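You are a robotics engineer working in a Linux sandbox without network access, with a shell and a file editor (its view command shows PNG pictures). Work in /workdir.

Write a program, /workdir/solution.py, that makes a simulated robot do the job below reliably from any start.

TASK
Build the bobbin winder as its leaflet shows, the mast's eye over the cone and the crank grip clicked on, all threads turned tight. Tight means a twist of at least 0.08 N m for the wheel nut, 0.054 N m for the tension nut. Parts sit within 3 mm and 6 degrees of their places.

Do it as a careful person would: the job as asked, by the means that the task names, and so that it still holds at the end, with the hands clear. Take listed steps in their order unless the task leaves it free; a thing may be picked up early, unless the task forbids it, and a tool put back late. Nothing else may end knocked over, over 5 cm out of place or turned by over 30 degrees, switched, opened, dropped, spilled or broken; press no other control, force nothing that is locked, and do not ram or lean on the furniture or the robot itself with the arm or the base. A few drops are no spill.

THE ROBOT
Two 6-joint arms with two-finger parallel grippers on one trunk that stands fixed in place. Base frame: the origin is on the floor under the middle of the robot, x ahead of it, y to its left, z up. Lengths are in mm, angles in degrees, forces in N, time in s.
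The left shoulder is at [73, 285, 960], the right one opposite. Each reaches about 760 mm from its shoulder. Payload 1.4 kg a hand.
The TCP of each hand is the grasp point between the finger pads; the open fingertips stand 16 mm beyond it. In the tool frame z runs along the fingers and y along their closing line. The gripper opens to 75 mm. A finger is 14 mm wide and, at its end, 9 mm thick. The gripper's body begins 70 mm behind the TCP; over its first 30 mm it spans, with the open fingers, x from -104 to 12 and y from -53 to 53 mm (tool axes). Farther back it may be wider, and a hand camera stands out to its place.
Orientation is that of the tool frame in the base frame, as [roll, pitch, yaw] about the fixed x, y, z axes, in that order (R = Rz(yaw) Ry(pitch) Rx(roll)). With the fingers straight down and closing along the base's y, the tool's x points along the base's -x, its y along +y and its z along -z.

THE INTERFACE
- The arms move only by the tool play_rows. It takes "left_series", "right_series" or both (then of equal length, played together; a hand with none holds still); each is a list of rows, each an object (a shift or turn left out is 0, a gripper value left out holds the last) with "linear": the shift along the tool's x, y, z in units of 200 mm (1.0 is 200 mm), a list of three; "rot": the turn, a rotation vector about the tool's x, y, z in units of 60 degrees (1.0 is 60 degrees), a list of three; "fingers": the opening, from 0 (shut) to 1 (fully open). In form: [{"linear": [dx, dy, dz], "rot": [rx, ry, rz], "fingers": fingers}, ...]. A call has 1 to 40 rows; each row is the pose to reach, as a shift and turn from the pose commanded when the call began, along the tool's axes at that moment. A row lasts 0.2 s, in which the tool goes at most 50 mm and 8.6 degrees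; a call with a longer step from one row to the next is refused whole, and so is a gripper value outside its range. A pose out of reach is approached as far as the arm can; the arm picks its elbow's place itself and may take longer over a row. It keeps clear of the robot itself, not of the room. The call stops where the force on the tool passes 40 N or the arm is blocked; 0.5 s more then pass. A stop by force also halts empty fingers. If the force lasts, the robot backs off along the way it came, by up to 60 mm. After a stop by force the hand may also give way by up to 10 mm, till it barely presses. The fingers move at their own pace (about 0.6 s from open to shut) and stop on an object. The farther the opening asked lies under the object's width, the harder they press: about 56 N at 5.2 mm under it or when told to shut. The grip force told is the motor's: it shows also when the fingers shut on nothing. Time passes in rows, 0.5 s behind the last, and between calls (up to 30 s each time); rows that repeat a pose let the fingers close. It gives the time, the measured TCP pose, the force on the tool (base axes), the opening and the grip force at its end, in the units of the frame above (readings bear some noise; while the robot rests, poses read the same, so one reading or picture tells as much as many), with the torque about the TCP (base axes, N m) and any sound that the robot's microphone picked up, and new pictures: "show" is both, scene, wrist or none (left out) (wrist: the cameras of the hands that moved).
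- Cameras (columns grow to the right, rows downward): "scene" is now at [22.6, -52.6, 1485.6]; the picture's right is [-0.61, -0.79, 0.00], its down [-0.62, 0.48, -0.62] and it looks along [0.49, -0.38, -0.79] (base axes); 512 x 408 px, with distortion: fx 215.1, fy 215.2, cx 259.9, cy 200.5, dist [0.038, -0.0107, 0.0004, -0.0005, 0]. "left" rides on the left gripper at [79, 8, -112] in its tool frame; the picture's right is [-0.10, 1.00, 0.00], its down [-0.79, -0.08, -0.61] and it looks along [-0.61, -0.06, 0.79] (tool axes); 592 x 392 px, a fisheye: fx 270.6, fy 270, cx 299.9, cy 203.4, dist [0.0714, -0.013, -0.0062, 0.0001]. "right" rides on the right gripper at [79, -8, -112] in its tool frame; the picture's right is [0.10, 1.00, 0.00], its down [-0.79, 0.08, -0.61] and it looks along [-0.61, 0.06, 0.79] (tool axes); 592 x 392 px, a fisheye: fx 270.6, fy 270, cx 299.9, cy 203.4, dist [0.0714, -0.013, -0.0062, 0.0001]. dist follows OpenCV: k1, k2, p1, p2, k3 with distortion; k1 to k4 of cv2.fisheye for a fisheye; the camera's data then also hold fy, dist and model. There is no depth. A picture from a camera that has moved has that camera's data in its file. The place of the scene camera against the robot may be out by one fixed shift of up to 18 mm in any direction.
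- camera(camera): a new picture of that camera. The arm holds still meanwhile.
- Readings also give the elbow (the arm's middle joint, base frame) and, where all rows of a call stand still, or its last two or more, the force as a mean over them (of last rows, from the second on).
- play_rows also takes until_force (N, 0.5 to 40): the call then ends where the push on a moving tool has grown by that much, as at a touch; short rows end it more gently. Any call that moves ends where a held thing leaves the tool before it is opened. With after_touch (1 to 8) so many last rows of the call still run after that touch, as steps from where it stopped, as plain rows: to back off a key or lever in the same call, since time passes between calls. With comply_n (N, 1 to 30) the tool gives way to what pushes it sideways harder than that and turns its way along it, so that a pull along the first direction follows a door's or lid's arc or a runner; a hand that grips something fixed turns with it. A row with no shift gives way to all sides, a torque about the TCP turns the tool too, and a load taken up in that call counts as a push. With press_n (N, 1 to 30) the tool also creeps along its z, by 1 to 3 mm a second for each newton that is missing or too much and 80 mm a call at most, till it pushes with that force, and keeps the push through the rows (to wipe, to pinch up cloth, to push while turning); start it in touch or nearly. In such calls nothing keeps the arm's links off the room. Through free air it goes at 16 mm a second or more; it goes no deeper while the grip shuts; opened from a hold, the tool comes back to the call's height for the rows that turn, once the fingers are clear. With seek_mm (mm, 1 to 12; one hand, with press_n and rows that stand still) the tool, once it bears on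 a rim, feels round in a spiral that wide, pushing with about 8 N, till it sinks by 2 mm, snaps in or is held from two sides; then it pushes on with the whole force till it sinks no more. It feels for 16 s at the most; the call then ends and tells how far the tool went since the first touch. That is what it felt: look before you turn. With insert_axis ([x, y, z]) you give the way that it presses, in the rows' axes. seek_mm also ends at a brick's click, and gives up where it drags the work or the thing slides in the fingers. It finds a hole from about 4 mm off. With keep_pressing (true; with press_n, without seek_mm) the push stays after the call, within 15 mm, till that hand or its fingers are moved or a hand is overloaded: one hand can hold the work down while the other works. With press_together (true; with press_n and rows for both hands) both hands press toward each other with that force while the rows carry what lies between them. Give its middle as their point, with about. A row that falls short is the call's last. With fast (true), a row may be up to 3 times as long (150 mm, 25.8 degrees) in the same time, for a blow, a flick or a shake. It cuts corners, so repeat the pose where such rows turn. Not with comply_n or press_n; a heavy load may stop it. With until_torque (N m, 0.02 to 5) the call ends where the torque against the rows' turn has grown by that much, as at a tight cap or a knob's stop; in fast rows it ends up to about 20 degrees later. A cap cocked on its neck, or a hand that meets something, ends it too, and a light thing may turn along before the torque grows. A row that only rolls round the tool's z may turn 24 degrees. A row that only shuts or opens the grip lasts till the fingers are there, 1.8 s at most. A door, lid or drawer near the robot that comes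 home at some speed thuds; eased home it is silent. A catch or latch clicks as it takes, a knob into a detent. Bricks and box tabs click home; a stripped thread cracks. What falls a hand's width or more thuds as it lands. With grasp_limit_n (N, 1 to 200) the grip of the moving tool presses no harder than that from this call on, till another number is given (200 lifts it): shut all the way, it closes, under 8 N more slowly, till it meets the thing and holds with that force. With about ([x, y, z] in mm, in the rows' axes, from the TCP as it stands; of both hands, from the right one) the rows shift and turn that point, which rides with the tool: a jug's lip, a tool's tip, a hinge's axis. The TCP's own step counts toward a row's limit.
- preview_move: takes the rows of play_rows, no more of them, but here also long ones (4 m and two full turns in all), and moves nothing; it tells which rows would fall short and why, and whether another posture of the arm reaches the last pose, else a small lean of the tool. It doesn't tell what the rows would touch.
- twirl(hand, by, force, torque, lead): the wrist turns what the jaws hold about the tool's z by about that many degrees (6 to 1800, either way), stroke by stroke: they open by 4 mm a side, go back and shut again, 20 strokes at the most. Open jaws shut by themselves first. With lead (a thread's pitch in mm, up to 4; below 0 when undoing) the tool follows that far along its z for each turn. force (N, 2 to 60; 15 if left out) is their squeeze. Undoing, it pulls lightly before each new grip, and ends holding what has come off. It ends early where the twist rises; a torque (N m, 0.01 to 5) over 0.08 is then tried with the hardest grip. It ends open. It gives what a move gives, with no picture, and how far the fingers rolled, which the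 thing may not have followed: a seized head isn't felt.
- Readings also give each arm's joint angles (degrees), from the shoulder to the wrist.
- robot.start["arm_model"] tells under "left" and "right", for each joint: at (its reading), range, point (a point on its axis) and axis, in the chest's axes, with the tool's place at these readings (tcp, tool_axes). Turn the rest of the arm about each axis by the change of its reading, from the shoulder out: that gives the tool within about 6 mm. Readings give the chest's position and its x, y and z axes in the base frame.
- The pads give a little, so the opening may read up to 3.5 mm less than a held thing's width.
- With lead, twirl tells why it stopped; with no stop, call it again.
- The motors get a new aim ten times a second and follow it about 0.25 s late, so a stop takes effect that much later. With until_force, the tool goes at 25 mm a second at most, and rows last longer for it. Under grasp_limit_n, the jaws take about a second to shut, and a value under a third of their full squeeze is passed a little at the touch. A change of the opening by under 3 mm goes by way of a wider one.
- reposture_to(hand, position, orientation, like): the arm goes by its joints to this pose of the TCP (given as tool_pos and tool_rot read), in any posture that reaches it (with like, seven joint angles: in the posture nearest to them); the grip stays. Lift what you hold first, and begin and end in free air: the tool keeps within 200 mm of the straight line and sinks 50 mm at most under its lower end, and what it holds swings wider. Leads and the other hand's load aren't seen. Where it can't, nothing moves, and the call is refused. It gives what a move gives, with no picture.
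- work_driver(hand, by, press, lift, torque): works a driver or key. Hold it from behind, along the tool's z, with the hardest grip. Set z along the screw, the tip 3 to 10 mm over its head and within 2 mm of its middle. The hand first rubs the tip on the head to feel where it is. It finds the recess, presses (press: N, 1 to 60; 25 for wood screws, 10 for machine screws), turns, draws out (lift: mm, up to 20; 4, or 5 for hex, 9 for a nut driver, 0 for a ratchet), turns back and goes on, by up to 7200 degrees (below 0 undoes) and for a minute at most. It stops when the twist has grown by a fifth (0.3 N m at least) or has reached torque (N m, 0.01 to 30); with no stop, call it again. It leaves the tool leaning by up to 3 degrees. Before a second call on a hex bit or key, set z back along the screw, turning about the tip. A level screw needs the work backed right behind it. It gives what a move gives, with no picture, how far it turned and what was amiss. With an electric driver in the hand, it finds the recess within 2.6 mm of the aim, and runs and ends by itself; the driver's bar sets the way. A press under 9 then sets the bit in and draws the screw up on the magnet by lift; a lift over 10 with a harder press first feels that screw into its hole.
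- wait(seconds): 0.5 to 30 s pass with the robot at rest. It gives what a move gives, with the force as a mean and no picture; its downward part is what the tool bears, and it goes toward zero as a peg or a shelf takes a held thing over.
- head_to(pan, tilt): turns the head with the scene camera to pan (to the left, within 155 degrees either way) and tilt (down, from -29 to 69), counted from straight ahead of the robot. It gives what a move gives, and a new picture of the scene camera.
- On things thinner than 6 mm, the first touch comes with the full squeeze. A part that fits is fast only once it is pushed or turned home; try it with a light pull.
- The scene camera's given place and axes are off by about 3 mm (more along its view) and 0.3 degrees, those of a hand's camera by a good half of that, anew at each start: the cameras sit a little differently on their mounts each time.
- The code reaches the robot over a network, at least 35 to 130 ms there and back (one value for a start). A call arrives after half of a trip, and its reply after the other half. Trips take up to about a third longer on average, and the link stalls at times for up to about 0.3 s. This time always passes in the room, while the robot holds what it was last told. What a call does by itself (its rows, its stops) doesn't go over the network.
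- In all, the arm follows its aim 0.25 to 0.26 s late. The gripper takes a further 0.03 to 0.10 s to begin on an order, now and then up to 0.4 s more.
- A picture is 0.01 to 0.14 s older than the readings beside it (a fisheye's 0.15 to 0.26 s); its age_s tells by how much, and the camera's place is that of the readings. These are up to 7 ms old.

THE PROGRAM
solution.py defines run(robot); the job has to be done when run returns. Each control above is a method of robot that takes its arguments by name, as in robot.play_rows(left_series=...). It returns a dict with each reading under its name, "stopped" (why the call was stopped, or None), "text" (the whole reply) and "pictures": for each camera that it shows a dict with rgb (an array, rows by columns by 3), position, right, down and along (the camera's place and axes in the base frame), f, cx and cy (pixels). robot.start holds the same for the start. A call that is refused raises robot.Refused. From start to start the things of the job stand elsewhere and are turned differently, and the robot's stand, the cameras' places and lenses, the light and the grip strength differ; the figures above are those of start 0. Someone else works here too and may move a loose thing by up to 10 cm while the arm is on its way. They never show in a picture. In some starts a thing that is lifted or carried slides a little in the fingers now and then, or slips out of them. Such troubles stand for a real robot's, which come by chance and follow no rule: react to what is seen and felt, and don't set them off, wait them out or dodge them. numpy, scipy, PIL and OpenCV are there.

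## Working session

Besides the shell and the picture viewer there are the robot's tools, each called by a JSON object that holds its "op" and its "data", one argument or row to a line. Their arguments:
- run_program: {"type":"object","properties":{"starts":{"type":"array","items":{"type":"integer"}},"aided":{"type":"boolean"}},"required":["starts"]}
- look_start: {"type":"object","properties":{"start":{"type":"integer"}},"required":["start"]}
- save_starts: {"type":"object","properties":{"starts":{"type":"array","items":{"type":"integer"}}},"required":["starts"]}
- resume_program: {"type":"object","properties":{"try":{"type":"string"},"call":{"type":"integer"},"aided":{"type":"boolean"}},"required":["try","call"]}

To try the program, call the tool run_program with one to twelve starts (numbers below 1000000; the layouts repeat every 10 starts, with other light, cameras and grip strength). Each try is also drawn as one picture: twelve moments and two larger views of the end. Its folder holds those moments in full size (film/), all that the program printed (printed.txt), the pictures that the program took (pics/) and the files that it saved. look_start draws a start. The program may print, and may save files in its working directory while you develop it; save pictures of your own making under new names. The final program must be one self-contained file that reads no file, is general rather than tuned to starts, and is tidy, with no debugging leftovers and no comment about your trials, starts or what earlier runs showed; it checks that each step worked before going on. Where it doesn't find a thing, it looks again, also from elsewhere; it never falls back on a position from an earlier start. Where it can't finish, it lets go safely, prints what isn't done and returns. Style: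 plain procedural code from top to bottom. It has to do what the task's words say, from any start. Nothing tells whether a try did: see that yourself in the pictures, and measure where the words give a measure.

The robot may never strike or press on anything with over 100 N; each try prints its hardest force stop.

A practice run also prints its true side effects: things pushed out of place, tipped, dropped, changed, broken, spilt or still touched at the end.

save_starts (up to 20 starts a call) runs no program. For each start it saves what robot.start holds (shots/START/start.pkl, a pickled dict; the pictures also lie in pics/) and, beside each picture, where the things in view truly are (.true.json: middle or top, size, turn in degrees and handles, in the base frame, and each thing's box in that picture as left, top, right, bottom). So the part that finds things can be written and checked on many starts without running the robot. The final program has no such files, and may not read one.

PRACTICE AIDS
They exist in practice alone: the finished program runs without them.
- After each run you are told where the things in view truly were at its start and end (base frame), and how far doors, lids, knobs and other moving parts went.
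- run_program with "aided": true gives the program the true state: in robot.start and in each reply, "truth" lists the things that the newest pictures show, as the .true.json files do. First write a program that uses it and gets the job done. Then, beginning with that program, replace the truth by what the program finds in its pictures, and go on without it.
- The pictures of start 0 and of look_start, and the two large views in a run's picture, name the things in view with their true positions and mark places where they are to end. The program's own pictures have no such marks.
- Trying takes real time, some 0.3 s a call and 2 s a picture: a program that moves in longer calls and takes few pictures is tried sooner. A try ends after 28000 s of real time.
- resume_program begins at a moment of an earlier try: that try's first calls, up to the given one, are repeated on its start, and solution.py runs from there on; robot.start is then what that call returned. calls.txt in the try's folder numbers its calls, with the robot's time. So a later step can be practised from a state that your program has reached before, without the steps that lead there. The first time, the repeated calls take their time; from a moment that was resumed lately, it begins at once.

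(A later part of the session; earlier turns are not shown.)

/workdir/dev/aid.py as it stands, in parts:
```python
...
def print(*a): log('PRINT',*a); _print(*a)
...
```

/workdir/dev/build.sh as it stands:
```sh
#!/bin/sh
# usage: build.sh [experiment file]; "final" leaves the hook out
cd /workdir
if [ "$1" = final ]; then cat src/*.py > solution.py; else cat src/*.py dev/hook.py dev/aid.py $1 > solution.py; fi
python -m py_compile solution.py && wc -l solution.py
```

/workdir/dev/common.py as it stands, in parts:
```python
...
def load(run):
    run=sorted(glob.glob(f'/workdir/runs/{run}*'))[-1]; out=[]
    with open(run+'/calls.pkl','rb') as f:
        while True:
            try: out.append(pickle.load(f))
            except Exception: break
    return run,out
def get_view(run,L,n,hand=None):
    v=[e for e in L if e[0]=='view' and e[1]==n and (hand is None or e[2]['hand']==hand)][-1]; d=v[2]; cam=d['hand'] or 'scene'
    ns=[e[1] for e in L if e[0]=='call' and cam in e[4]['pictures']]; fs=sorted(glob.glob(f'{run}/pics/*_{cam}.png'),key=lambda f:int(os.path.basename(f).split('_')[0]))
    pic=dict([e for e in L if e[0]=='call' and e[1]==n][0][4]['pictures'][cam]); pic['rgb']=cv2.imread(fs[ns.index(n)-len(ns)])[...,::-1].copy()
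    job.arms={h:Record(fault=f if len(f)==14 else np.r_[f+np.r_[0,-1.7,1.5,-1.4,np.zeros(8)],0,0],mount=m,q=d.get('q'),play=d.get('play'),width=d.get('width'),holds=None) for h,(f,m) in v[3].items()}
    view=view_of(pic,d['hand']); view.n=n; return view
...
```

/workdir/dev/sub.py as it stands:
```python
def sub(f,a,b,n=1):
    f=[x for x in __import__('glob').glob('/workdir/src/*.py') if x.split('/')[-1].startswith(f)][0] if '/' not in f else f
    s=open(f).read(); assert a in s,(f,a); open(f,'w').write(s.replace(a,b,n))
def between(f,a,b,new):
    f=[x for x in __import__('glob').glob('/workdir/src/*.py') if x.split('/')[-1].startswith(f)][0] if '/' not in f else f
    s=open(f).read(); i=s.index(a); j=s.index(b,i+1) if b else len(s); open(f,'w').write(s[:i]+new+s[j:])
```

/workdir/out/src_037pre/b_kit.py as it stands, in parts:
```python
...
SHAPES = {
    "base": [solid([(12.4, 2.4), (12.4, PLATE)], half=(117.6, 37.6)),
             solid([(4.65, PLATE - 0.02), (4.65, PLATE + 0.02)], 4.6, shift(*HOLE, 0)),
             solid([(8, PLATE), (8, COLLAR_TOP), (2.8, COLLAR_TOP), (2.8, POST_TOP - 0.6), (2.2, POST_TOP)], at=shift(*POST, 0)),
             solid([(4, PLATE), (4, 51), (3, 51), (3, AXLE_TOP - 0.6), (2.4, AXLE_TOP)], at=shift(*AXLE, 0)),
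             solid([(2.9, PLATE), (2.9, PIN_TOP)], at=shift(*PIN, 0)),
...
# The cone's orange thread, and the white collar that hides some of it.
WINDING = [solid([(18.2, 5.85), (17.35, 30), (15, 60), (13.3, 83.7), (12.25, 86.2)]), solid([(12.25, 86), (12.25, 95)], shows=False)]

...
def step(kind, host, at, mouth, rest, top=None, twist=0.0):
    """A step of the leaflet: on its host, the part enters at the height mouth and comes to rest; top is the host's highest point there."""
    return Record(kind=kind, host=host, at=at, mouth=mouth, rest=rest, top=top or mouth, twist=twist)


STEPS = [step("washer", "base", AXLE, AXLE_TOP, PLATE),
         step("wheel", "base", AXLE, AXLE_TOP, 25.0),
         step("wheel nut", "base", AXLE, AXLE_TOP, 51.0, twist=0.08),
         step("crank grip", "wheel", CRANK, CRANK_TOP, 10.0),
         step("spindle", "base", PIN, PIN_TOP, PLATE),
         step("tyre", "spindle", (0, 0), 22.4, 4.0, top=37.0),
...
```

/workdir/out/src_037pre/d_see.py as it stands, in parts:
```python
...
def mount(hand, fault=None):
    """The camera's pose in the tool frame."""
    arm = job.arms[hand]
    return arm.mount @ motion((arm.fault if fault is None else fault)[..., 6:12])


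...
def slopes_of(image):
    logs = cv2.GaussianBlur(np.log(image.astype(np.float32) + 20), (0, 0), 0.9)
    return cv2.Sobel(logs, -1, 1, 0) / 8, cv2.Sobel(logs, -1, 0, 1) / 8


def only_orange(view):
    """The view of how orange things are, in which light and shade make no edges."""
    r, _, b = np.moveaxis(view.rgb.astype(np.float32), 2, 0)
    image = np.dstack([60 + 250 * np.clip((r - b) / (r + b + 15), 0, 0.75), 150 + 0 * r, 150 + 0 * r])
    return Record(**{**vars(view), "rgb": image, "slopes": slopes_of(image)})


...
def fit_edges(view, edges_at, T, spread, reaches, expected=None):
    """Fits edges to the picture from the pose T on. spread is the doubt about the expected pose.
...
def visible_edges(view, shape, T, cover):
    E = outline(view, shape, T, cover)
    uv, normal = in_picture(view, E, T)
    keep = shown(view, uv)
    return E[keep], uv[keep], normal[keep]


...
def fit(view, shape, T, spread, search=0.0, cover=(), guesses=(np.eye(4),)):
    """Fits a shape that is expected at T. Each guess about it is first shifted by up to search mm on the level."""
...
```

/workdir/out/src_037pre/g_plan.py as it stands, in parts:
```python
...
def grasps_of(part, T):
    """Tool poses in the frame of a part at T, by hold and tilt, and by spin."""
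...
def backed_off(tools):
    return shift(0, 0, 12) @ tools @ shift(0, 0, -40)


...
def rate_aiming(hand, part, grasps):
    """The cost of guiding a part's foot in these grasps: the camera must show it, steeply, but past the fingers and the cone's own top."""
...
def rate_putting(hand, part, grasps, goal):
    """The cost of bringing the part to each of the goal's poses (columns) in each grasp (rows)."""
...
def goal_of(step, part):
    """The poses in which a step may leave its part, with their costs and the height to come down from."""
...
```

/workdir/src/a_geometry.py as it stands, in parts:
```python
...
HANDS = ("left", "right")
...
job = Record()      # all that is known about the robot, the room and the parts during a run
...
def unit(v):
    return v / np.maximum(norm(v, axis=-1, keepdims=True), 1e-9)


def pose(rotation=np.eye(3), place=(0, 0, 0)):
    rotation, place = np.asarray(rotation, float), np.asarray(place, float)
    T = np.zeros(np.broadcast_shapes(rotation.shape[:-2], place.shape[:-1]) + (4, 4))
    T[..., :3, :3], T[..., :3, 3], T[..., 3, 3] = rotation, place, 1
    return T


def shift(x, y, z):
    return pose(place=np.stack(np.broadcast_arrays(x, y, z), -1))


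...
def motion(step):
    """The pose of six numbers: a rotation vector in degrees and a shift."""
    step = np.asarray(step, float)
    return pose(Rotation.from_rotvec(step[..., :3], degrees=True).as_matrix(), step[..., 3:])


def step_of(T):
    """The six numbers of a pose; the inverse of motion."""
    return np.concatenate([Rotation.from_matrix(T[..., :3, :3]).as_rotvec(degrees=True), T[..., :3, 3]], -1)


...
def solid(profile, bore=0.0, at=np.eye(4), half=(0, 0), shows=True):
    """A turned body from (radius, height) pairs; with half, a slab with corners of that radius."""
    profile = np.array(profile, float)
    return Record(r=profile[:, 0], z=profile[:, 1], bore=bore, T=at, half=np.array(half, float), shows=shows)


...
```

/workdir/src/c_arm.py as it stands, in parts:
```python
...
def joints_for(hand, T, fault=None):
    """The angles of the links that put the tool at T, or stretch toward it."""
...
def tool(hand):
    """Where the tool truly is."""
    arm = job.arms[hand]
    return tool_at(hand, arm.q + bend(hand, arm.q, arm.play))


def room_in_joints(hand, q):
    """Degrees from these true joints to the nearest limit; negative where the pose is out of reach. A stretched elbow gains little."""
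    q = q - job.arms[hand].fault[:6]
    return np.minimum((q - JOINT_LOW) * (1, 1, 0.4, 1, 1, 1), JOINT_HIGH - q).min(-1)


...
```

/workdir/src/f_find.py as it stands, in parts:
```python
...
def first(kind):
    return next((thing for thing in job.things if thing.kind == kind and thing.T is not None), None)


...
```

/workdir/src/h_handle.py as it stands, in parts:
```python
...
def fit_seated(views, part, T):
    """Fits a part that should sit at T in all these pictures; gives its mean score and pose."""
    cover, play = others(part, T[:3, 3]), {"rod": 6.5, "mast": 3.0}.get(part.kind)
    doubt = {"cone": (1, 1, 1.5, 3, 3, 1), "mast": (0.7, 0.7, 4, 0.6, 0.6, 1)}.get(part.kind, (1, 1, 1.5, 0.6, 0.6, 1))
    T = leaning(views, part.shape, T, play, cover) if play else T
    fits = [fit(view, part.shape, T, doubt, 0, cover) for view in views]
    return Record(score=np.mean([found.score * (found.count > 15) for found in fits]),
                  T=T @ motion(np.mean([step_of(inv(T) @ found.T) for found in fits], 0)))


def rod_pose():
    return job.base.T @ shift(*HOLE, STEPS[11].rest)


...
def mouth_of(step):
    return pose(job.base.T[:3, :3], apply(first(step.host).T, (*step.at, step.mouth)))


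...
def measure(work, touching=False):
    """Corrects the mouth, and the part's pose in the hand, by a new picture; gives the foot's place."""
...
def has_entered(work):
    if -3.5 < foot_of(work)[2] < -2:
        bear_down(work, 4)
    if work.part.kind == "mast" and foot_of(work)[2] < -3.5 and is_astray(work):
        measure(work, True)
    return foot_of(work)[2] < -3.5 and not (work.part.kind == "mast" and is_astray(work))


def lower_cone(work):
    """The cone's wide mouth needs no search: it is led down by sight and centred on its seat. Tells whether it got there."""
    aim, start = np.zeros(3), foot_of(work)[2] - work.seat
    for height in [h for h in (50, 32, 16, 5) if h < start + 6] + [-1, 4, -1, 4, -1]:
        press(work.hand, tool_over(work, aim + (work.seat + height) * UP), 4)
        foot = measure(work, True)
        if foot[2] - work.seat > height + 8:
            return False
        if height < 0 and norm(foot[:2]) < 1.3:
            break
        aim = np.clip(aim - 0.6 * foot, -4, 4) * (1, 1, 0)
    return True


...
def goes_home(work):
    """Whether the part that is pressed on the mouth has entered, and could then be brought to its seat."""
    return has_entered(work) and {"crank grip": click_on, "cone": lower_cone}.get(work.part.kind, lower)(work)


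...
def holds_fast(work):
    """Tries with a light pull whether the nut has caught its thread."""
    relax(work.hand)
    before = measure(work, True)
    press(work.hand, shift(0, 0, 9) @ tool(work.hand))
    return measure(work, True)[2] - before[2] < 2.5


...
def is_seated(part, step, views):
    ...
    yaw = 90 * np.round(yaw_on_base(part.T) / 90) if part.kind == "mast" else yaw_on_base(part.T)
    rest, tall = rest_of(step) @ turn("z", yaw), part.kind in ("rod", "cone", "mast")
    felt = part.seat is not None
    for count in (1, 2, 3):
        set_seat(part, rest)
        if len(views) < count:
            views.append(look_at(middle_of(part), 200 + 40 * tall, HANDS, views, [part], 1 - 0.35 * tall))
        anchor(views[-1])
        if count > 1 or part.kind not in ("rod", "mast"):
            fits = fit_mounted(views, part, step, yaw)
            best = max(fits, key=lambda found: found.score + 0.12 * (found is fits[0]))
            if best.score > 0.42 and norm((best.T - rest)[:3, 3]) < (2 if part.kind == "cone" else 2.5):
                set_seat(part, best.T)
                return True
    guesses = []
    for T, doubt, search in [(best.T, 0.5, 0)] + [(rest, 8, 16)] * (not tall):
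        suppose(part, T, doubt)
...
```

```bash
cd /workdir; cat > dev/t19.py <<'EOF'
exec(open('/workdir/dev/common.py').read())
items=pickle.load(open('/workdir/out/t18.pkl','rb')); W0=WINDING
for it in items: it.v.slopes=slopes_of(it.v.rgb)
def ev(kind,lo,hi,doubt,search,off=0):
    R=[]
    for it in items:
        if it.kind==kind and lo<=it.el<hi:
            o=np.r_[off*np.cos(len(R)*2.4),off*np.sin(len(R)*2.4),0]
            f=fit(it.v,SHAPES['cone'],it.rest@shift(*o),doubt,search,it.cover); err=(inv(it.rest)@f.T@shift(0,0,47))[:2,3]-it.true
            if f.count>100: R.append([f.score,err@it.h,err@[-it.h[1],it.h[0]],norm(err)])
    R=np.array(R); print(kind,lo,hi,doubt,search,off,len(R),'mean',R.mean(0).round(2),'sd',R.std(0).round(2),'max',R[:,3].max().round(1),'low',(R[:,0]<.42).sum())
for off in(0,3):
  for lo,hi in((50,69),(69,91)):
    for doubt,search in(((1,1,1.5,3,3,1),0),((1,1,1.5,3,3,1),5),((.5,.5,1.5,4,4,.5),5)): ev('top',lo,hi,doubt,search,off)
for dr in(0,.15,.3):
    WINDING=[Record(**{**vars(W0[0]),'r':W0[0].r-dr}),W0[1]]; print(dr)
    for off in(0,3): ev('first',0,45,(1,1,1.5,3,3,1),0,off); ev('first',45,91,(1,1,1.5,3,3,1),0,off)
EOF
timeout 550 python dev/t19.py
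```

```text
top 50 69 (1, 1, 1.5, 3, 3, 1) 0 0 19 mean [ 0.58 -0.61 -0.12  0.94] sd [0.11 0.56 0.6  0.43] max 2.0 low 1
top 50 69 (1, 1, 1.5, 3, 3, 1) 5 0 19 mean [ 0.58 -0.6   0.1   1.04] sd [0.11 0.56 0.72 0.35] max 2.0 low 1
top 50 69 (0.5, 0.5, 1.5, 4, 4, 0.5) 5 0 19 mean [ 0.56 -0.71  0.11  1.07] sd [0.11 0.54 0.7  0.4 ] max 2.0 low 3
top 69 91 (1, 1, 1.5, 3, 3, 1) 0 0 31 mean [0.58 0.13 0.54 1.07] sd [0.13 0.72 0.71 0.44] max 2.7 low 4
top 69 91 (1, 1, 1.5, 3, 3, 1) 5 0 31 mean [0.62 0.42 0.7  1.42] sd [0.09 1.26 1.13 1.22] max 5.5 low 0
top 69 91 (0.5, 0.5, 1.5, 4, 4, 0.5) 5 0 31 mean [0.59 0.4  0.7  1.4 ] sd [0.08 1.25 1.15 1.25] max 5.4 low 1
top 50 69 (1, 1, 1.5, 3, 3, 1) 0 3 19 mean [ 0.56 -0.6  -0.06  1.12] sd [0.11 0.62 0.92 0.58] max 2.5 low 2
top 50 69 (1, 1, 1.5, 3, 3, 1) 5 3 19 mean [ 0.59 -0.61  0.2   1.05] sd [0.1  0.57 0.74 0.45] max 2.2 low 1
top 50 69 (0.5, 0.5, 1.5, 4, 4, 0.5) 5 3 19 mean [ 0.55 -0.68  0.17  1.04] sd [0.1  0.5  0.72 0.42] max 2.0 low 1
top 69 91 (1, 1, 1.5, 3, 3, 1) 0 3 31 mean [0.39 0.21 0.52 3.13] sd [0.08 2.52 2.18 1.27] max 6.3 low 25
top 69 91 (1, 1, 1.5, 3, 3, 1) 5 3 31 mean [0.63 0.29 0.47 1.33] sd [0.08 1.09 1.21 1.08] max 5.1 low 0
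top 69 91 (0.5, 0.5, 1.5, 4, 4, 0.5) 5 3 31 mean [0.6  0.1  0.39 1.22] sd [0.07 1.   1.03 0.86] max 3.6 low 0
0
first 0 45 (1, 1, 1.5, 3, 3, 1) 0 0 19 mean [ 0.74 -0.56 -0.01  0.91] sd [0.03 0.64 0.54 0.43] max 1.6 low 0
first 45 91 (1, 1, 1.5, 3, 3, 1) 0 0 13 mean [ 0.6  -0.58 -0.13  0.93] sd [0.09 0.56 0.6  0.4 ] max 1.6 low 0
first 0 45 (1, 1, 1.5, 3, 3, 1) 0 3 19 mean [ 0.69 -0.68 -0.02  1.02] sd [0.12 0.68 0.6  0.49] max 2.0 low 2
first 45 91 (1, 1, 1.5, 3, 3, 1) 0 3 13 mean [ 0.58 -0.62 -0.11  0.97] sd [0.09 0.48 0.72 0.44] max 1.6 low 0
0.15
first 0 45 (1, 1, 1.5, 3, 3, 1) 0 0 19 mean [ 0.74 -0.29 -0.    0.8 ] sd [0.03 0.66 0.54 0.4 ] max 1.4 low 0
first 45 91 (1, 1, 1.5, 3, 3, 1) 0 0 13 mean [ 0.59 -0.38 -0.13  0.84] sd [0.08 0.58 0.6  0.4 ] max 1.4 low 1
first 0 45 (1, 1, 1.5, 3, 3, 1) 0 3 19 mean [ 0.69 -0.41 -0.01  0.9 ] sd [0.11 0.69 0.58 0.42] max 1.8 low 2
first 45 91 (1, 1, 1.5, 3, 3, 1) 0 3 13 mean [ 0.56 -0.44 -0.1   0.88] sd [0.08 0.49 0.73 0.43] max 1.5 low 0
0.3
first 0 45 (1, 1, 1.5, 3, 3, 1) 0 0 19 mean [ 0.74 -0.08 -0.    0.79] sd [0.03 0.68 0.54 0.37] max 1.4 low 0
first 45 91 (1, 1, 1.5, 3, 3, 1) 0 0 13 mean [ 0.57 -0.2  -0.09  0.8 ] sd [0.08 0.61 0.62 0.4 ] max 1.4 low 1
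first 0 45 (1, 1, 1.5, 3, 3, 1) 0 3 19 mean [ 0.65 -0.28 -0.11  0.97] sd [0.14 0.78 0.62 0.36] max 1.6 low 2
first 45 91 (1, 1, 1.5, 3, 3, 1) 0 3 13 mean [ 0.53 -0.33 -0.05  0.86] sd [0.08 0.53 0.75 0.46] max 1.6 low 1
```

```bash
cd /workdir; python - <<'EOF'
s=open('dev/t19.py').read()
s=s[:s.index('for off in(0,3):\n  for lo')].replace('@shift(0,0,47)','')+'''
for dr in(.15,.25):
    WINDING=[Record(**{**vars(W0[0]),'r':W0[0].r-dr}),W0[1]]; print(dr)
    for doubt in((1,1,1.5,3,3,1),(.4,.4,1.5,3,3,1)):
      for off in(0,3): ev('first',0,91,doubt,0,off); ev('top',50,62,doubt,0,off)
'''
open('dev/t20.py','w').write(s)
EOF
python dev/t20.py
```

```text
0.15
first 0 91 (1, 1, 1.5, 3, 3, 1) 0 0 32 mean [ 0.68 -1.05 -0.11  1.22] sd [0.09 0.62 0.51 0.51] max 2.2 low 1
top 50 62 (1, 1, 1.5, 3, 3, 1) 0 0 16 mean [ 0.59 -1.16  0.13  1.32] sd [0.1  0.56 0.61 0.56] max 2.6 low 1
first 0 91 (1, 1, 1.5, 3, 3, 1) 0 3 32 mean [ 0.65 -1.03 -0.19  1.28] sd [0.13 0.64 0.62 0.52] max 2.3 low 3
top 50 62 (1, 1, 1.5, 3, 3, 1) 0 3 16 mean [ 0.56 -0.88  0.11  1.38] sd [0.11 1.08 0.6  0.65] max 2.8 low 0
first 0 91 (0.4, 0.4, 1.5, 3, 3, 1) 0 0 32 mean [ 0.66 -1.13 -0.09  1.29] sd [0.1  0.61 0.54 0.53] max 2.3 low 0
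top 50 62 (0.4, 0.4, 1.5, 3, 3, 1) 0 0 16 mean [ 0.54 -0.94  0.09  1.13] sd [0.1  0.53 0.61 0.54] max 2.4 low 3
first 0 91 (0.4, 0.4, 1.5, 3, 3, 1) 0 3 32 mean [ 0.63 -1.06 -0.15  1.3 ] sd [0.13 0.61 0.66 0.54] max 2.2 low 3
top 50 62 (0.4, 0.4, 1.5, 3, 3, 1) 0 3 16 mean [ 0.51 -0.73  0.06  1.24] sd [0.11 0.89 0.79 0.65] max 2.6 low 5
0.25
first 0 91 (1, 1, 1.5, 3, 3, 1) 0 0 32 mean [ 0.68 -1.02 -0.13  1.2 ] sd [0.1  0.62 0.5  0.5 ] max 2.1 low 1
top 50 62 (1, 1, 1.5, 3, 3, 1) 0 0 16 mean [ 0.59 -1.08  0.13  1.25] sd [0.09 0.55 0.61 0.55] max 2.5 low 1
first 0 91 (1, 1, 1.5, 3, 3, 1) 0 3 32 mean [ 0.65 -1.03 -0.2   1.28] sd [0.12 0.66 0.64 0.55] max 2.4 low 2
top 50 62 (1, 1, 1.5, 3, 3, 1) 0 3 16 mean [ 0.56 -0.79  0.09  1.28] sd [0.11 1.09 0.56 0.71] max 2.9 low 0
first 0 91 (0.4, 0.4, 1.5, 3, 3, 1) 0 0 32 mean [ 0.64 -1.12 -0.1   1.28] sd [0.1  0.62 0.53 0.54] max 2.4 low 1
top 50 62 (0.4, 0.4, 1.5, 3, 3, 1) 0 0 16 mean [ 0.53 -0.85  0.09  1.06] sd [0.09 0.53 0.62 0.53] max 2.3 low 3
first 0 91 (0.4, 0.4, 1.5, 3, 3, 1) 0 3 32 mean [ 0.61 -1.07 -0.15  1.32] sd [0.12 0.64 0.7  0.57] max 2.3 low 2
top 50 62 (0.4, 0.4, 1.5, 3, 3, 1) 0 3 16 mean [ 0.51 -0.6   0.03  1.19] sd [0.11 0.95 0.76 0.64] max 2.4 low 5
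```

```bash
cd /workdir; cat > dev/t21.py <<'EOF'
exec(open('/workdir/dev/common.py').read())
items=[it for it in pickle.load(open('/workdir/out/t18.pkl','rb')) if it.el<62 and it.kind!='held']
for it in items: it.v.slopes=slopes_of(it.v.rgb); it.o=only_orange(it.v)
def make(p): return [solid([(18.2+p[0],5.85+p[4]),(17.35+p[1],30),(15+p[2],60),(13.3+p[3],83.7),(12.25+p[3],86.2+p[5])]),solid([(12.25,86+p[5]),(12.25,95)],shows=False)]
def ev(p,doubt=(1,1,1.5,3,3,1)):
    R=[]; W=make(p)
    for it in items:
        f=fit_edges(it.o,lambda at:visible_edges(it.o,W,at,it.cover),it.rest,doubt,(9,6,4,3,2,2)); D=inv(it.rest)@f.T
        e0=D[:2,3]-it.true; e1=(D@shift(0,0,47))[:2,3]-it.true
        if f.count>100: R.append([f.score,e0@it.h,e1@it.h,D[2,3],e0@e0,e1@e1])
    R=np.array(R); return R.mean(0),R.std(0)
p=np.zeros(6); m,s=ev(p); print(m,s)
for k in range(6):
    for d in(-1,1):
        q=p.copy(); q[k]=d*(.3 if k<4 else .7); m,s=ev(q); print(q,m.round(3),s[1:3])
EOF
time python dev/t21.py
```

```text
[ 0.65 -1.12 -0.57  0.22  1.93  1.05] [0.11 0.6  0.61 0.23 1.49 0.9 ]
[-0.3  0.   0.   0.   0.   0. ] [ 0.65 -0.73 -0.3   0.23  1.21  0.81] [0.61 0.61]
[0.3 0.  0.  0.  0.  0. ] [ 0.64 -1.49 -0.84  0.2   2.88  1.44] [0.58 0.61]
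[ 0.  -0.3  0.   0.   0.   0. ] [ 0.66 -1.23 -0.61  0.22  2.18  1.17] [0.59 0.64]
[0.  0.3 0.  0.  0.  0. ] [ 0.63 -1.04 -0.54  0.22  1.77  0.99] [0.61 0.59]
[ 0.   0.  -0.3  0.   0.   0. ] [ 0.63 -1.22 -0.53  0.26  2.14  1.06] [0.59 0.62]
[0.  0.  0.3 0.  0.  0. ] [ 0.65 -1.03 -0.62  0.14  1.75  1.06] [0.62 0.58]
[ 0.   0.   0.  -0.3  0.   0. ] [ 0.64 -1.17 -0.45  0.24  2.03  0.94] [0.58 0.6 ]
[0.  0.  0.  0.3 0.  0. ] [ 0.64 -1.04 -0.73  0.18  1.75  1.22] [0.6  0.59]
[ 0.   0.   0.   0.  -0.7  0. ] [ 0.65 -1.9  -1.15  0.2   4.32  2.23] [0.64 0.74]
[0.  0.  0.  0.  0.7 0. ] [ 0.65 -0.34  0.01  0.24  1.05  0.85] [0.79 0.69]
[ 0.   0.   0.   0.   0.  -0.7] [ 0.64 -0.66 -0.5   0.46  1.44  1.08] [0.84 0.68]
[0.  0.  0.  0.  0.  0.7] [ 0.65 -1.59 -0.69 -0.02  3.34  1.42] [0.7  0.78]
real	0m31.418s
user	0m29.795s
sys	0m1.810s
```

```bash
cd /workdir; python - <<'EOF'
s=open('dev/t21.py').read()
s=s[:s.index('p=np.zeros(6)')].replace(" and it.kind!='held'","")+'''
ALL=items
for kind,doubt in(('held',(.7,.7,1.5,2,2,3)),('first',(1,1,1.5,3,3,1)),('top',(1,1,1.5,3,3,1))):
    items=[it for it in ALL if it.kind==kind]
    for p in([0,0,0,0,0,0],[-.4,0,0,0,0,0],[-.4,0,0,0,.3,0],[-.4,0,.2,.1,.2,0],[-.3,.1,.2,.2,.3,-.3]):
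        m,s=ev(np.array(p),doubt); print(kind,p,m.round(2),s[1:3])
'''
open('dev/t22.py','w').write(s)
EOF
python dev/t22.py
```

```text
held [0, 0, 0, 0, 0, 0] [0.66 0.03 0.15 0.85 0.77 0.78] [0.6  0.64]
held [-0.4, 0, 0, 0, 0, 0] [0.66 0.56 0.57 0.88 1.06 1.06] [0.58 0.63]
held [-0.4, 0, 0, 0, 0.3, 0] [0.65 0.82 0.82 0.89 1.58 1.51] [0.72 0.71]
held [-0.4, 0, 0.2, 0.1, 0.2, 0] [0.65 0.8  0.69 0.87 1.55 1.34] [0.72 0.73]
held [-0.3, 0.1, 0.2, 0.2, 0.3, -0.3] [0.63 1.08 0.94 1.11 2.72 2.35] [1.09 1.07]
first [0, 0, 0, 0, 0, 0] [ 0.68 -1.05 -0.55  0.25  1.76  1.01] [0.61 0.61]
first [-0.4, 0, 0, 0, 0, 0] [ 0.68 -0.49 -0.18  0.27  0.89  0.73] [0.61 0.61]
first [-0.4, 0, 0, 0, 0.3, 0] [ 0.68 -0.09  0.12  0.29  0.75  0.72] [0.68 0.62]
first [-0.4, 0, 0.2, 0.1, 0.2, 0] [ 0.68 -0.1  -0.09  0.21  0.77  0.69] [0.69 0.6 ]
first [-0.3, 0.1, 0.2, 0.2, 0.3, -0.3] [ 0.67  0.23 -0.07  0.33  1.06  0.75] [0.85 0.65]
top [0, 0, 0, 0, 0, 0] [ 0.59 -1.25 -0.61  0.15  2.25  1.13] [0.55 0.6 ]
top [-0.4, 0, 0, 0, 0, 0] [ 0.58 -0.79 -0.26  0.17  1.31  0.83] [0.57 0.59]
top [-0.4, 0, 0, 0, 0.3, 0] [ 0.59 -0.58 -0.12  0.16  1.02  0.79] [0.57 0.59]
top [-0.4, 0, 0.2, 0.1, 0.2, 0] [ 0.59 -0.62 -0.22  0.13  1.06  0.75] [0.56 0.58]
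top [-0.3, 0.1, 0.2, 0.2, 0.3, -0.3] [ 0.59 -0.61 -0.35  0.14  1.07  0.8 ] [0.59 0.58]
```

```bash
cd /workdir; cat > /tmp/e4.py <<'EOF'
exec(open('dev/sub.py').read())
sub('b','WINDING = [solid([(18.2, 5.85)','WINDING = [solid([(17.95, 5.85)')
between('h','''    return Record(score=np.mean([found.score * (found.count > 15)''','def rod_pose','''    fitted = T @ motion(np.mean([step_of(inv(T) @ found.T) for found in fits], 0))
    if part.kind == "cone":     # it stands level, and its middle shows better than its foot
        fitted = pose(place=((fitted - T) @ (0, 0, 47, 1))[:3]) @ T
    return Record(score=np.mean([found.score * (found.count > 15) for found in fits]), T=fitted)


''')
sub('h','''if count > 1 or part.kind not in ("rod", "mast"):''','''if count > 1 or not tall:''')
sub('h','''        measure(work, True)
        if holds_fast(work) if step.twist else goes_home(work):
''','''        foot = measure(work, True)
        if step.kind == "cone":     # pictures from other sides have told its distance better
            ray = unit((inv(work.mouth) @ tool(work.hand) @ mount(work.hand))[:3, 3] * (1, 1, 0))
            work.error = 0.8 * ray * (ray @ ((inv(mouth_of(step)) @ job.base.T @ work.part.seat)[:3, 3] - foot))
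        if holds_fast(work) if step.twist else goes_home(work):
''')
EOF
python /tmp/e4.py; dev/build.sh
cat > dev/t23.py <<'EOF'
exec(open('/workdir/dev/common.py').read())
run,L=load(sys.argv[1]); n=int(sys.argv[3]); st,truth=pickle.load(open(f'{run}/ckpt_{sys.argv[2]}.pkl','rb'))
f=[x for x in L if x[0]=='fit' and x[1]==n and x[2]=='mast'][-1]; v=get_view(run,L,n); arms=job.arms; vars(job).update(st)
for h in HANDS: job.arms[h].fault=arms[h].fault
for t in job.things: t.shape=SHAPES[t.kind]
mast=first('mast'); hand=v.hand; ih=inv(f[7]@inv(mount(hand)))@f[4]; G=inv(ih)
goal=goal_of(STEPS[14],mast); print('turning',mast.turning)
gs=grasps_of(mast,f[4]).reshape(-1,4,4); d=step_of(inv(G)@gs); g=gs[np.argmin(norm(d,axis=1))]; print('nearest',d[np.argmin(norm(d,axis=1))])
for name,X in(('actual',G),('plan',g)):
    tools=goal.poses@X; print(name,rate_putting(hand,mast,X[None],goal),'aim',rate_aiming(hand,mast,X[None]))
    for k,T in enumerate(tools):
        ways=np.array([shift(0,0,4)@T,T@shift(0,0,-18),backed_off(T),shift(0,0,39)@T]); q=joints_for(hand,ways); print('  ',k,room_in_joints(hand,q).round(1),q[0].round(0))
EOF
python dev/t23.py 037_start176 660 728; grep -n "can't be brought" -B4 runs/037_start179/log.txt | cut -c1-150; grep CHECKPOINT runs/037_start179/log.txt | tail -2
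```

```text
2856 solution.py
turning [ 0.   36.85 29.82 31.41]
nearest [ 0.07  0.03  0.35 -3.85  0.05  7.6 ]
actual [[inf inf inf inf]] aim [18.2]
   0 [ 8.5  4.2 -0.6  8.7] [-27.  41. 102.  51.  58. 106.]
   1 [-60.2 -60.4 -60.5 -60.2] [ -9.  90.  14. 137.   8. 175.]
   2 [-29.4 -31.3 -33.3 -29.4] [  13.   61.   68.   94.  -48. -141.]
   3 [ 3.7  0.5 -2.3  5.2] [  2.  19. 158. -54. -18. -10.]
plan [[25.8  inf  inf  inf]] aim [9.28]
   0 [11.4  7.   2.  11.6] [-26.  40. 104.  49.  59. 103.]
   1 [-59.8 -59.9 -60.1 -59.8] [ -9.  90.  14. 137.   8. 175.]
   2 [-28.7 -30.6 -32.8 -28.7] [  12.   60.   71.   92.  -48. -140.]
   3 [ 5.6  2.3 -0.6  7. ] [  1.  20. 156. -53. -17. -10.]
455-[829 1757]   see mast pick 0.54 0.5 [-0.2 -0.7  0.2]
456-[832 1760]  picked w 2.4 sc 0.46 slip [-0.2 -0.   0.9 -0.2  0.3  0.6] err [ -2.5   4.1  -5.4 123. ]
457-[833 1764] PRINT Trying the mast again: no free way for the right arm
458-[838 1776] STEP mast 1
459:[838 1776] PRINT Trying the mast again: the mast can't be brought to its place in this grasp
[811 1712] CHECKPOINT cone
[928 1973] CHECKPOINT mast
```

```bash
cd /workdir; ls; ls src dev; wc -l src/*; cat dev/build.sh
```

```text
__pycache__
dev
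out
pics
runs
shots
solution.py
src
start0
dev:
__pycache__
aid.py
aims.py
base0.py
bias.py
build.sh
cal1.py
cal2.py
cal3.py
cal4.py
calls.py
chain.py
closeups.py
common.py
conefit.py
conefit2.py
conefit3.py
cones.py
conetest.py
conetest2.py
conetest3.py
crop.py
crops.py
data.py
dimbase.py
dimfit.py
dims.py
dims2.py
dims3.py
dims4.py
drops.py
exp1.py
exp10.py
exp11.py
exp2.py
exp3.py
exp4.py
exp5.py
exp6.py
exp7.py
exp8.py
exp9.py
findtest.py
fing.py
fing2.py
fing3.py
fits.py
fric.py
fric2.py
fric3.py
heldmast.py
hist.py
hook.py
joints.py
jplot.py
kin.py
l2.sh
l5.py
lag.py
landerr.py
layouts.py
leaf.py
lg.sh
lib0.py
maps.py
mastins.py
mastpicks.py
mastroll.py
masts.py
mastset.py
masttest.py
mastyaw.py
mock.py
mont.py
moves.py
old_handle.py
parts0.py
picks.py
pickset.py
picktest.py
picktest2.py
picktest3.py
picktest4.py
pics.py
plantest.py
put.py
qs.py
reach.py
resid.py
resid2.py
rodtest.py
rodtest2.py
room0.py
seattest.py
seattest2.py
show5.py
show5b.py
showfit.py
showparts.py
showtag.py
sides.py
slips.py
slips2.py
sub.py
t1.py
t10.py
t11.py
t12.py
t13.py
t14.py
t15.py
t16.py
t17.py
t18.py
t19.py
t20.py
t21.py
t22.py
t23.py
t6.py
t7.py
t8.py
t9.py
t92.py
topview.py
tr.py
vis.py
w.py
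x_bite.py
x_drag.py
x_drop.py
x_mast.py
zoom.py

src:
a_geometry.py
b_kit.py
c_arm.py
d_see.py
e_room.py
f_find.py
g_plan.py
h_handle.py
    98 src/a_geometry.py
    81 src/b_kit.py
   444 src/c_arm.py
   338 src/d_see.py
   263 src/e_room.py
   422 src/f_find.py
   267 src/g_plan.py
   801 src/h_handle.py
  2714 total
#!/bin/sh
# usage: build.sh [experiment file]; "final" leaves the hook out
cd /workdir
if [ "$1" = final ]; then cat src/*.py > solution.py; else cat src/*.py dev/hook.py dev/aid.py $1 > solution.py; fi
python -m py_compile solution.py && wc -l solution.py
```

```bash
cd /workdir; cat src/g_plan.py
```

```text
# ------------------------------------------------------------------ choosing a grasp

# For each kind: its width where it is held, and how far over its foot the fingers' lowest corner may be.
GRIPS = {"washer": (22, [-2]), "wheel": (26, [13]), "wheel nut": (22, [2]), "crank grip": (17, [17]),
         "spindle": (18, [12]), "tyre": (27, [2]), "bobbin": (20, [1]), "disc": (26, [-2]), "spring": (11, [4]),
         "tension nut": (18, [2]), "rod": (6, [35, 50, 65]), "seat": (20, [10]), "cone": (29, [45, 62]),
         "mast": (4, [48, 70, 95, 120])}
TALL = ("crank grip", "spindle", "spring", "rod", "cone")       # these fall over easily
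EYE_HOLD = 60.0     # farther than this from the mast's stem, the fingers hold its flat eye
MAST_ARM_HOLDS = [SHAPES["mast"][2].T @ shift(0, 0, along) for along in (10, 25, 40, EYE_HOLD + 2)]
TILTS, SPINS = np.r_[-150:-20:10, -20:60:5, 60:151:10], np.arange(0, 360, 10.0)
PAD = 9.0           # from the TCP to the middle of the fingertips
MARGIN = 14.0       # by which the fingers open wider than a part
LIFT = 40.0
HOPELESS = 200.0    # a cost at which a move isn't tried


def grasps_of(part, T):
    """Tool poses in the frame of a part at T, by hold and tilt, and by spin."""
    holds = [shift(0, 0, low) for low in GRIPS[part.kind][1]] + (MAST_ARM_HOLDS if part.kind == "mast" else [])
    holds = np.array([hold @ turn("z", heading((T @ hold)[2])) for hold in holds])
    height = 7 * (abs(np.cos(np.radians(TILTS))) + abs(np.sin(np.radians(TILTS))))
    tilted = shift(0, 0, height) @ pointing(0, TILTS) @ shift(0, 0, -PAD)
    return (holds[:, None, None] @ turn("z", SPINS) @ tilted[:, None]).reshape(-1, len(SPINS), 4, 4)


def off_axis(grasps):
    return norm(apply(grasps, [(0, 0, PAD)])[..., 0, :2], axis=-1)


def over_floor(tools, part):
    """How far the tools must be raised to clear what the part lies on, and how far the fingertips then reach under their middle."""
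    half = GRIPS[part.kind][0] / 2
    tips = apply(tools, [(x, side * (half + y), 16) for y in (1, 5 + MARGIN / 2) for side in (1, -1) for x in (7, -7)]
                 + [(x, side * (half + 8 + MARGIN / 2), z) for side in (1, -1) for x, z in FINGER_STEPS])
    middle = apply(tools, [(0, 0, PAD)])[..., 2]
    floor = floor_under(tips, middle + 2, part)
    lift = np.maximum((floor - tips[..., 2]).max(-1), 0)
    higher = np.maximum(tips[..., :2, 2].min(-1), tips[..., 2:4, 2].min(-1))
    return lift, np.maximum(middle[..., 0], floor.max(-1) + 3) - lift - higher


def tools_for(part, T, grasps):
    return shift(0, 0, over_floor(T @ grasps, part)[0]) @ T @ grasps


def backed_off(tools):
    return shift(0, 0, 12) @ tools @ shift(0, 0, -40)


def crowding(middles, radii, slabs):
    """The cost of coming near the slabs; the first axis counts the poses along one way."""
    return 30 * np.sum(np.exp(-np.maximum(clearance(middles, radii, slabs, 15.0).min(0), -12) / 3) - np.exp(-5), -1)


def opening(part):
    return GRIPS[part.kind][0] + MARGIN


def rate_tools(hand, tools, width, rise, slabs, own=()):
    """The cost of coming to each tool pose at this opening, and of going up from it by rise."""
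    ways = np.array([shift(0, 0, 4) @ tools, tools @ shift(0, 0, -18), backed_off(tools)]
                    + [shift(0, 0, up) @ tools for up in np.linspace(0, rise, int(rise / 30) + 2)[1:]])
    q = joints_for(hand, ways)
    room, cost = room_in_joints(hand, q).min(0), np.full(tools.shape[:-2], np.inf)
    fine = (room > 0) & (tools[..., 2, 2] < 0.1)
    for some in np.array_split(np.flatnonzero(fine), fine.sum() // 400 + 1) if fine.any() else ():
        joints, count = q.reshape(len(ways), -1, 6)[:, some], 2 * len(FINGER_BALLS)
        middles, radii = arm_balls(hand, joints, hand_balls(width))
        cost.flat[some] = (crowding(middles[..., :count, :], radii[:count], slabs[1:]) + crowding(middles[:3], radii, own)
                           + crowding(middles[..., count:, :], radii[count:] + 3, slabs)
                           + np.maximum(8 - room.flat[some], 0) ** 2 / 3 + np.sum((joints[0, :, 4:] / (45, 75)) ** 2, -1))
    return cost


def rate_sight(hand, tools, spots, part):
    """The cost of what stands between the hand's camera and these spots."""
    eyes = (tools @ mount(hand))[..., :3, 3]
    return 1.5 * np.maximum(8 - sight_gaps(eyes, spots[..., None, :], obstacles(skip=[part], room=False)), 0)


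def pinch_on_arm(grasps):
    """How far the fingers that shut on the mast's stem would push its arm aside, and so turn it."""
    x, y, z = np.moveaxis(apply(inv(grasps), [(*share * MAST_EYE, MAST_TOP) for share in (0.05, 0.1, 0.15, 0.2, 0.3)]), -1, 0)
    depth = np.max([np.minimum(np.minimum(x - front, 7 - x), end - z) for front, end in FINGER_STEPS], 0)
    return np.clip(depth + 4, 0, abs(y)).max(-1)


def pinch_on_others(part, tools, skip):
    """Whether the fingers that shut on a part would catch another loose thing as well."""
    fingers = hand_balls(GRIPS[part.kind][0])[:2 * len(FINGER_BALLS)]
    loose = obstacles(skip=[part, *skip] + [t for t in job.things if t.kind not in GRIPS or t.seat is not None], room=False)
    return (clearance(apply(tools, fingers[:, :3]), fingers[:, 3], loose, 2.0) < 1.5).any(-1)


def rate_taking(hand, part, T, skip=(), to_mount=False):
    """The grasps with which a part at T can be taken, and their costs."""
    grasps = grasps_of(part, T)
    if to_mount:
        grasps = grasps[rate_aiming(hand, part, grasps).min(1) < 50]
    lift, bite = over_floor(T @ grasps, part)
    tools, cost, fine = shift(0, 0, lift) @ T @ grasps, np.full(bite.shape, np.inf), bite > 0.3
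    cost[fine] = 40 * np.exp(-bite[fine] / 1.2) + rate_tools(
        hand, tools[fine], opening(part), LIFT, obstacles(hand, [part, *skip], parked=True), slabs_of([(s, 0) for s in placed(part.shape, T)]))
    cost += (off_axis(grasps) / 20) ** 2 + 60 * (off_axis(grasps) > EYE_HOLD) * (1 - grasps[..., 2, 1] ** 2)
    if part.kind == "mast":
        cost += (off_axis(grasps) < 5) * 4 * pinch_on_arm(grasps) ** 2
    for missed in part.missed:
        cost += 25 * (norm((tools - missed)[..., :3, :3], axis=(-2, -1)) < 0.6)
    fine = cost < HOPELESS
    if fine.any():
        cost[fine] += rate_sight(hand, tools[fine], apply(tools[fine], [(0, 0, PAD)])[:, 0], part)
        cost[fine] += 70 * pinch_on_others(part, tools[fine], skip)
    if len(part.shape) == 1:
        fine &= cost == cost.min(1, keepdims=True)
    order = np.argsort(cost[fine])[:200]
    return grasps[fine][order], cost[fine][order]


def rate_aiming(hand, part, grasps):
    """The cost of guiding a part's foot in these grasps: the camera must show it, steeply, but past the fingers and the cone's own top."""
    eye = grasps @ mount(hand)
    slant = np.degrees(np.arccos(unit(eye[..., :3, 3])[..., 2]))
    sideways, down, _ = np.moveaxis(unit(inv(eye)[..., :3, 3]), -1, 0)
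    lowest = -0.15 if part.kind == "mast" else 0.15
    return ((slant / 55) ** 8 + (part.kind == "cone") * 2 * np.maximum(25 - slant, 0) + (norm(grasps[..., :3, 3], axis=-1) / 50) ** 2
            + (off_axis(grasps) / 3) ** 2 + 200 * np.maximum(np.maximum(down - lowest, -0.55 - down), np.maximum(abs(sideways) - 0.4, 0)))


def rate_putting(hand, part, grasps, goal):
    """The cost of bringing the part to each of the goal's poses (columns) in each grasp (rows)."""
    tools = goal.poses @ grasps[:, None]
    cost = rate_tools(hand, tools, opening(part), goal.rise, obstacles(hand, [part], parked=True)) + goal.costs
    fine = cost < HOPELESS
    if goal.step and fine.any():
        up = shift(0, 0, goal.step.mouth - goal.step.rest + 4)
        cost[fine] += rate_sight(hand, up @ tools[fine], (up @ goal.poses[0])[:3, 3], part)
        cost += rate_aiming(hand, part, grasps)[:, None]
    return cost


def with_stroke(cost):
    """Adds to the cost of each spin that of turning on clockwise from it."""
    ahead = np.maximum.accumulate([np.roll(cost, k, -1) for k in range(1, 17)])
    return cost + 0.6 * np.minimum(ahead - np.minimum(cost, HOPELESS), 60).clip(0).mean(0)


def rate_carrying(part, T, goal):
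    """For each of the goal's poses, the best plan to bring the part there from T."""
    plans = [Record(cost=np.inf, to=to) for to in goal.poses]
    for hand in HANDS:
        grasps, taking = rate_taking(hand, part, T, to_mount=goal.step and part.kind == "mast")
        if len(grasps):
            putting = rate_putting(hand, part, grasps, goal)
            costs = taking[:, None] + (with_stroke(putting) if goal.step and goal.step.twist else putting)
            for plan, column in zip(plans, costs.T):
                if column.min() < plan.cost:
                    vars(plan).update(cost=column.min(), hand=hand, grasp=grasps[np.argmin(column)])
    return plans


def cheapest(plans):
    return min(plans, key=lambda plan: plan.cost, default=Record(cost=np.inf))


def rate_turning(mast, goal):
    """For each way round that the mast can stand in its socket, the cost of lifting it out and in again until it stands right."""
    moves = np.array([[plan.cost + 20 for plan in rate_carrying(mast, T, goal)] for T in goal.poses])
    costs = np.array([0, 150, 150, 150.0])
    for _ in range(3):
        costs = np.minimum(costs, (moves + costs).min(1))
    return costs


def goal_of(step, part):
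    """The poses in which a step may leave its part, with their costs and the height to come down from."""
    yaws, costs = SPINS, 0.0
    if step.kind == "wheel":
        yaws = np.arange(100.0, 261, 20)
        costs = (abs(wrap(heading(job.base.T[:3, 0]) + yaws - heading(-job.base.T[:3, 3]))) / 60) ** 2
    if step.kind == "mast":
        yaws = np.arange(0, 360, 90.0)
    place = apply(first(step.host).T, (*step.at, step.rest))
    goal = Record(poses=pose(job.base.T[:3, :3], place) @ turn("z", yaws), costs=costs, rise=step.top - step.rest + 15, step=step)
    if step.kind == "mast":
        goal.costs = part.turning = rate_turning(part, goal) if part.turning is None else part.turning
    return goal


def free_places(part, count):
    """A goal of some poses in which the part can rest on the table, away from everything else."""
    rests = turn("z", np.arange(0, 360, 20))
    if part.kind == "mast":
        rests = (rests[:, None] @ shift(-90, 0, 5.6) @ turn("y", 91)
                 @ turn("z", np.array([94, -94, 120, -120]) - heading(MAST_EYE))).reshape(-1, 4, 4)
    elif part.kind == "rod":
        rests = rests @ on_its_side(part)
    elif not upright(part):
        rests = np.vstack([rests, rests @ on_its_side(part)])
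    x, y = np.meshgrid(np.arange(-400, -20, 20.0), np.arange(60 - job.wall, -10, 20.0))
    poses = (job.bench @ shift(x.ravel(), y.ravel(), 0)[:, None] @ rests).reshape(-1, 4, 4)
    poses[:, 2, 3] += TABLE - job.bench[2, 3]
    poses = np.random.default_rng(len(job.sightings)).permutation(poses)[:4000]
    balls = part_balls(part.shape)
    middles = apply(poses, balls[:, :3])
    gaps = clearance(middles, balls[:, 3], obstacles(skip=[part])[1:], 70.0).min(-1)
    reach = np.min([norm(middles.mean(1) - shoulder(hand), axis=-1) for hand in HANDS], 0)
    costs = 40 * np.exp(-gaps / 14) + 100 * (~on_bench(middles, 25).all(1) | (middles[..., 0].min(1) < 270) | (gaps < 12))
    chosen = np.argsort(np.round((costs + ((reach - 460) / 60) ** 2) / 5), kind="stable")[:count]
    raised = (part.kind == "mast") * (apply(poses[chosen], [(*MAST_EYE, MAST_TOP)])[:, 0, 2] > TABLE + 20)
    return Record(poses=poses[chosen], costs=costs[chosen] + 30 * raised, rise=LIFT, step=None)


def plan_detour(part, goal):
    """The best plan to lay the part down elsewhere; with a goal, its cost includes that of taking the part on from there."""
    plans = sorted(rate_carrying(part, part.T, free_places(part, 100)), key=lambda plan: plan.cost)
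    plans = [plan for plan in plans[:40] if plan.cost < min(plans[0].cost + 40, HOPELESS)]
    for plan in plans:
        plan.cost += min(cheapest(rate_carrying(part, plan.to, goal)).cost, HOPELESS) if goal else 0.0
    return cheapest(plans)


def taking_cost(part, T, skip=()):
    return min(np.min(rate_taking(hand, part, T, skip)[1], initial=HOPELESS) for hand in HANDS)


def plan_drag(part):
    """The best plan to set the shut fingertips on a flat part, and to draw it over the table to a handier place."""
    spots = apply(part.T, [(0, 0, part.shape[0].z[-1])])
    if part.kind == "mast":
        spots = apply(part.T, [(0, 0, 36), (0, 0, 22), (*MAST_EYE, MAST_TOP), (0, 0, 8)]) + np.outer((4.5, 4.5, 1, 4.5), UP)
    dislike = 12 * np.arange(len(spots)) + job.rng.uniform(0, 8 * job.attempt, len(spots))
    balls, ways = part_balls(placed(part.shape, part.T)), 80 * turn("z", np.arange(0, 360, 20))[:, :3, 0]
    swept = balls[:, :3] + np.linspace(0.3, 1.1, 4)[:, None, None, None] * ways[:, None]
    ends = spots.mean(0) + ways
    costs = (crowding(swept, balls[:, 3], obstacles(skip=[part])[1:]) + 200 * ~on_bench(ends, 40)
             + np.min([norm(ends - shoulder(hand), axis=1) for hand in HANDS], 0) / 4
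             + 40 * np.exp(-(apply(inv(job.bench), ends)[:, 1] + job.wall) / 60))
    way, plans = ways[np.argmin(costs)], []
    yaw, tilt, roll = (a.ravel() for a in np.meshgrid(range(-60, 61, 15), [0, 15, 30, 40, 45, 50, 55], range(-90, 91, 30)))
    for hand in HANDS:
        turns = pointing(heading(spots[0] - shoulder(hand)) + yaw, tilt) @ turn("z", roll)
        corners = apply(turns, [(x, y, 16) for x in (7, -7) for y in (5, -5)])
        weights = np.exp(corners[..., 2:].min(1, keepdims=True) - corners[..., 2:])
        tools = pose(place=spots[:, None] - 0.03 * way - (weights * corners).sum(1) / weights.sum(1)) @ turns
        slabs = obstacles(hand, [part], parked=True)
        cost = rate_tools(hand, tools, 0, 10, slabs) + rate_tools(hand, shift(*way) @ tools, 0, 10, slabs) + dislike[:, None]
        plans.append(Record(cost=cost.min(), hand=hand, way=way, tool=tools.reshape(-1, 4, 4)[np.argmin(cost)],
                            spot=spots[np.argmin(cost.min(1))]))
    return cheapest(plans)


def hindrance(part):
    """The loose thing that lies on the part or on the base, or badly hinders taking the part, or None."""
    balls, cost = part_balls(placed(part.shape, part.T)), taking_cost(part, part.T)
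    over_base = np.vstack([part_balls(placed([bar((-110, y, 10), (120, y, 10), 6)], job.base.T)) for y in (-48, -24, 0, 24, 48)])
    balls = np.vstack([balls, over_base])
    for thing in sorted(job.things, key=lambda t: t.kind != "mast"):
        if thing is not part and thing.kind in GRIPS and thing.T is not None and thing.seat is None:
            slabs = slabs_of([(s, 0) for s in placed(thing.shape, thing.T)])
            on_top = clearance(balls[:, :3] + np.arange(4, 60, 5)[:, None, None] * UP, balls[:, 3], slabs).min() < 1
            near = norm(middle_of(thing) - middle_of(part)) < 220
            if on_top and not upright(thing) or near and cost > 30 and taking_cost(part, part.T, [thing]) < cost - 25:
                return thing
    return None
```

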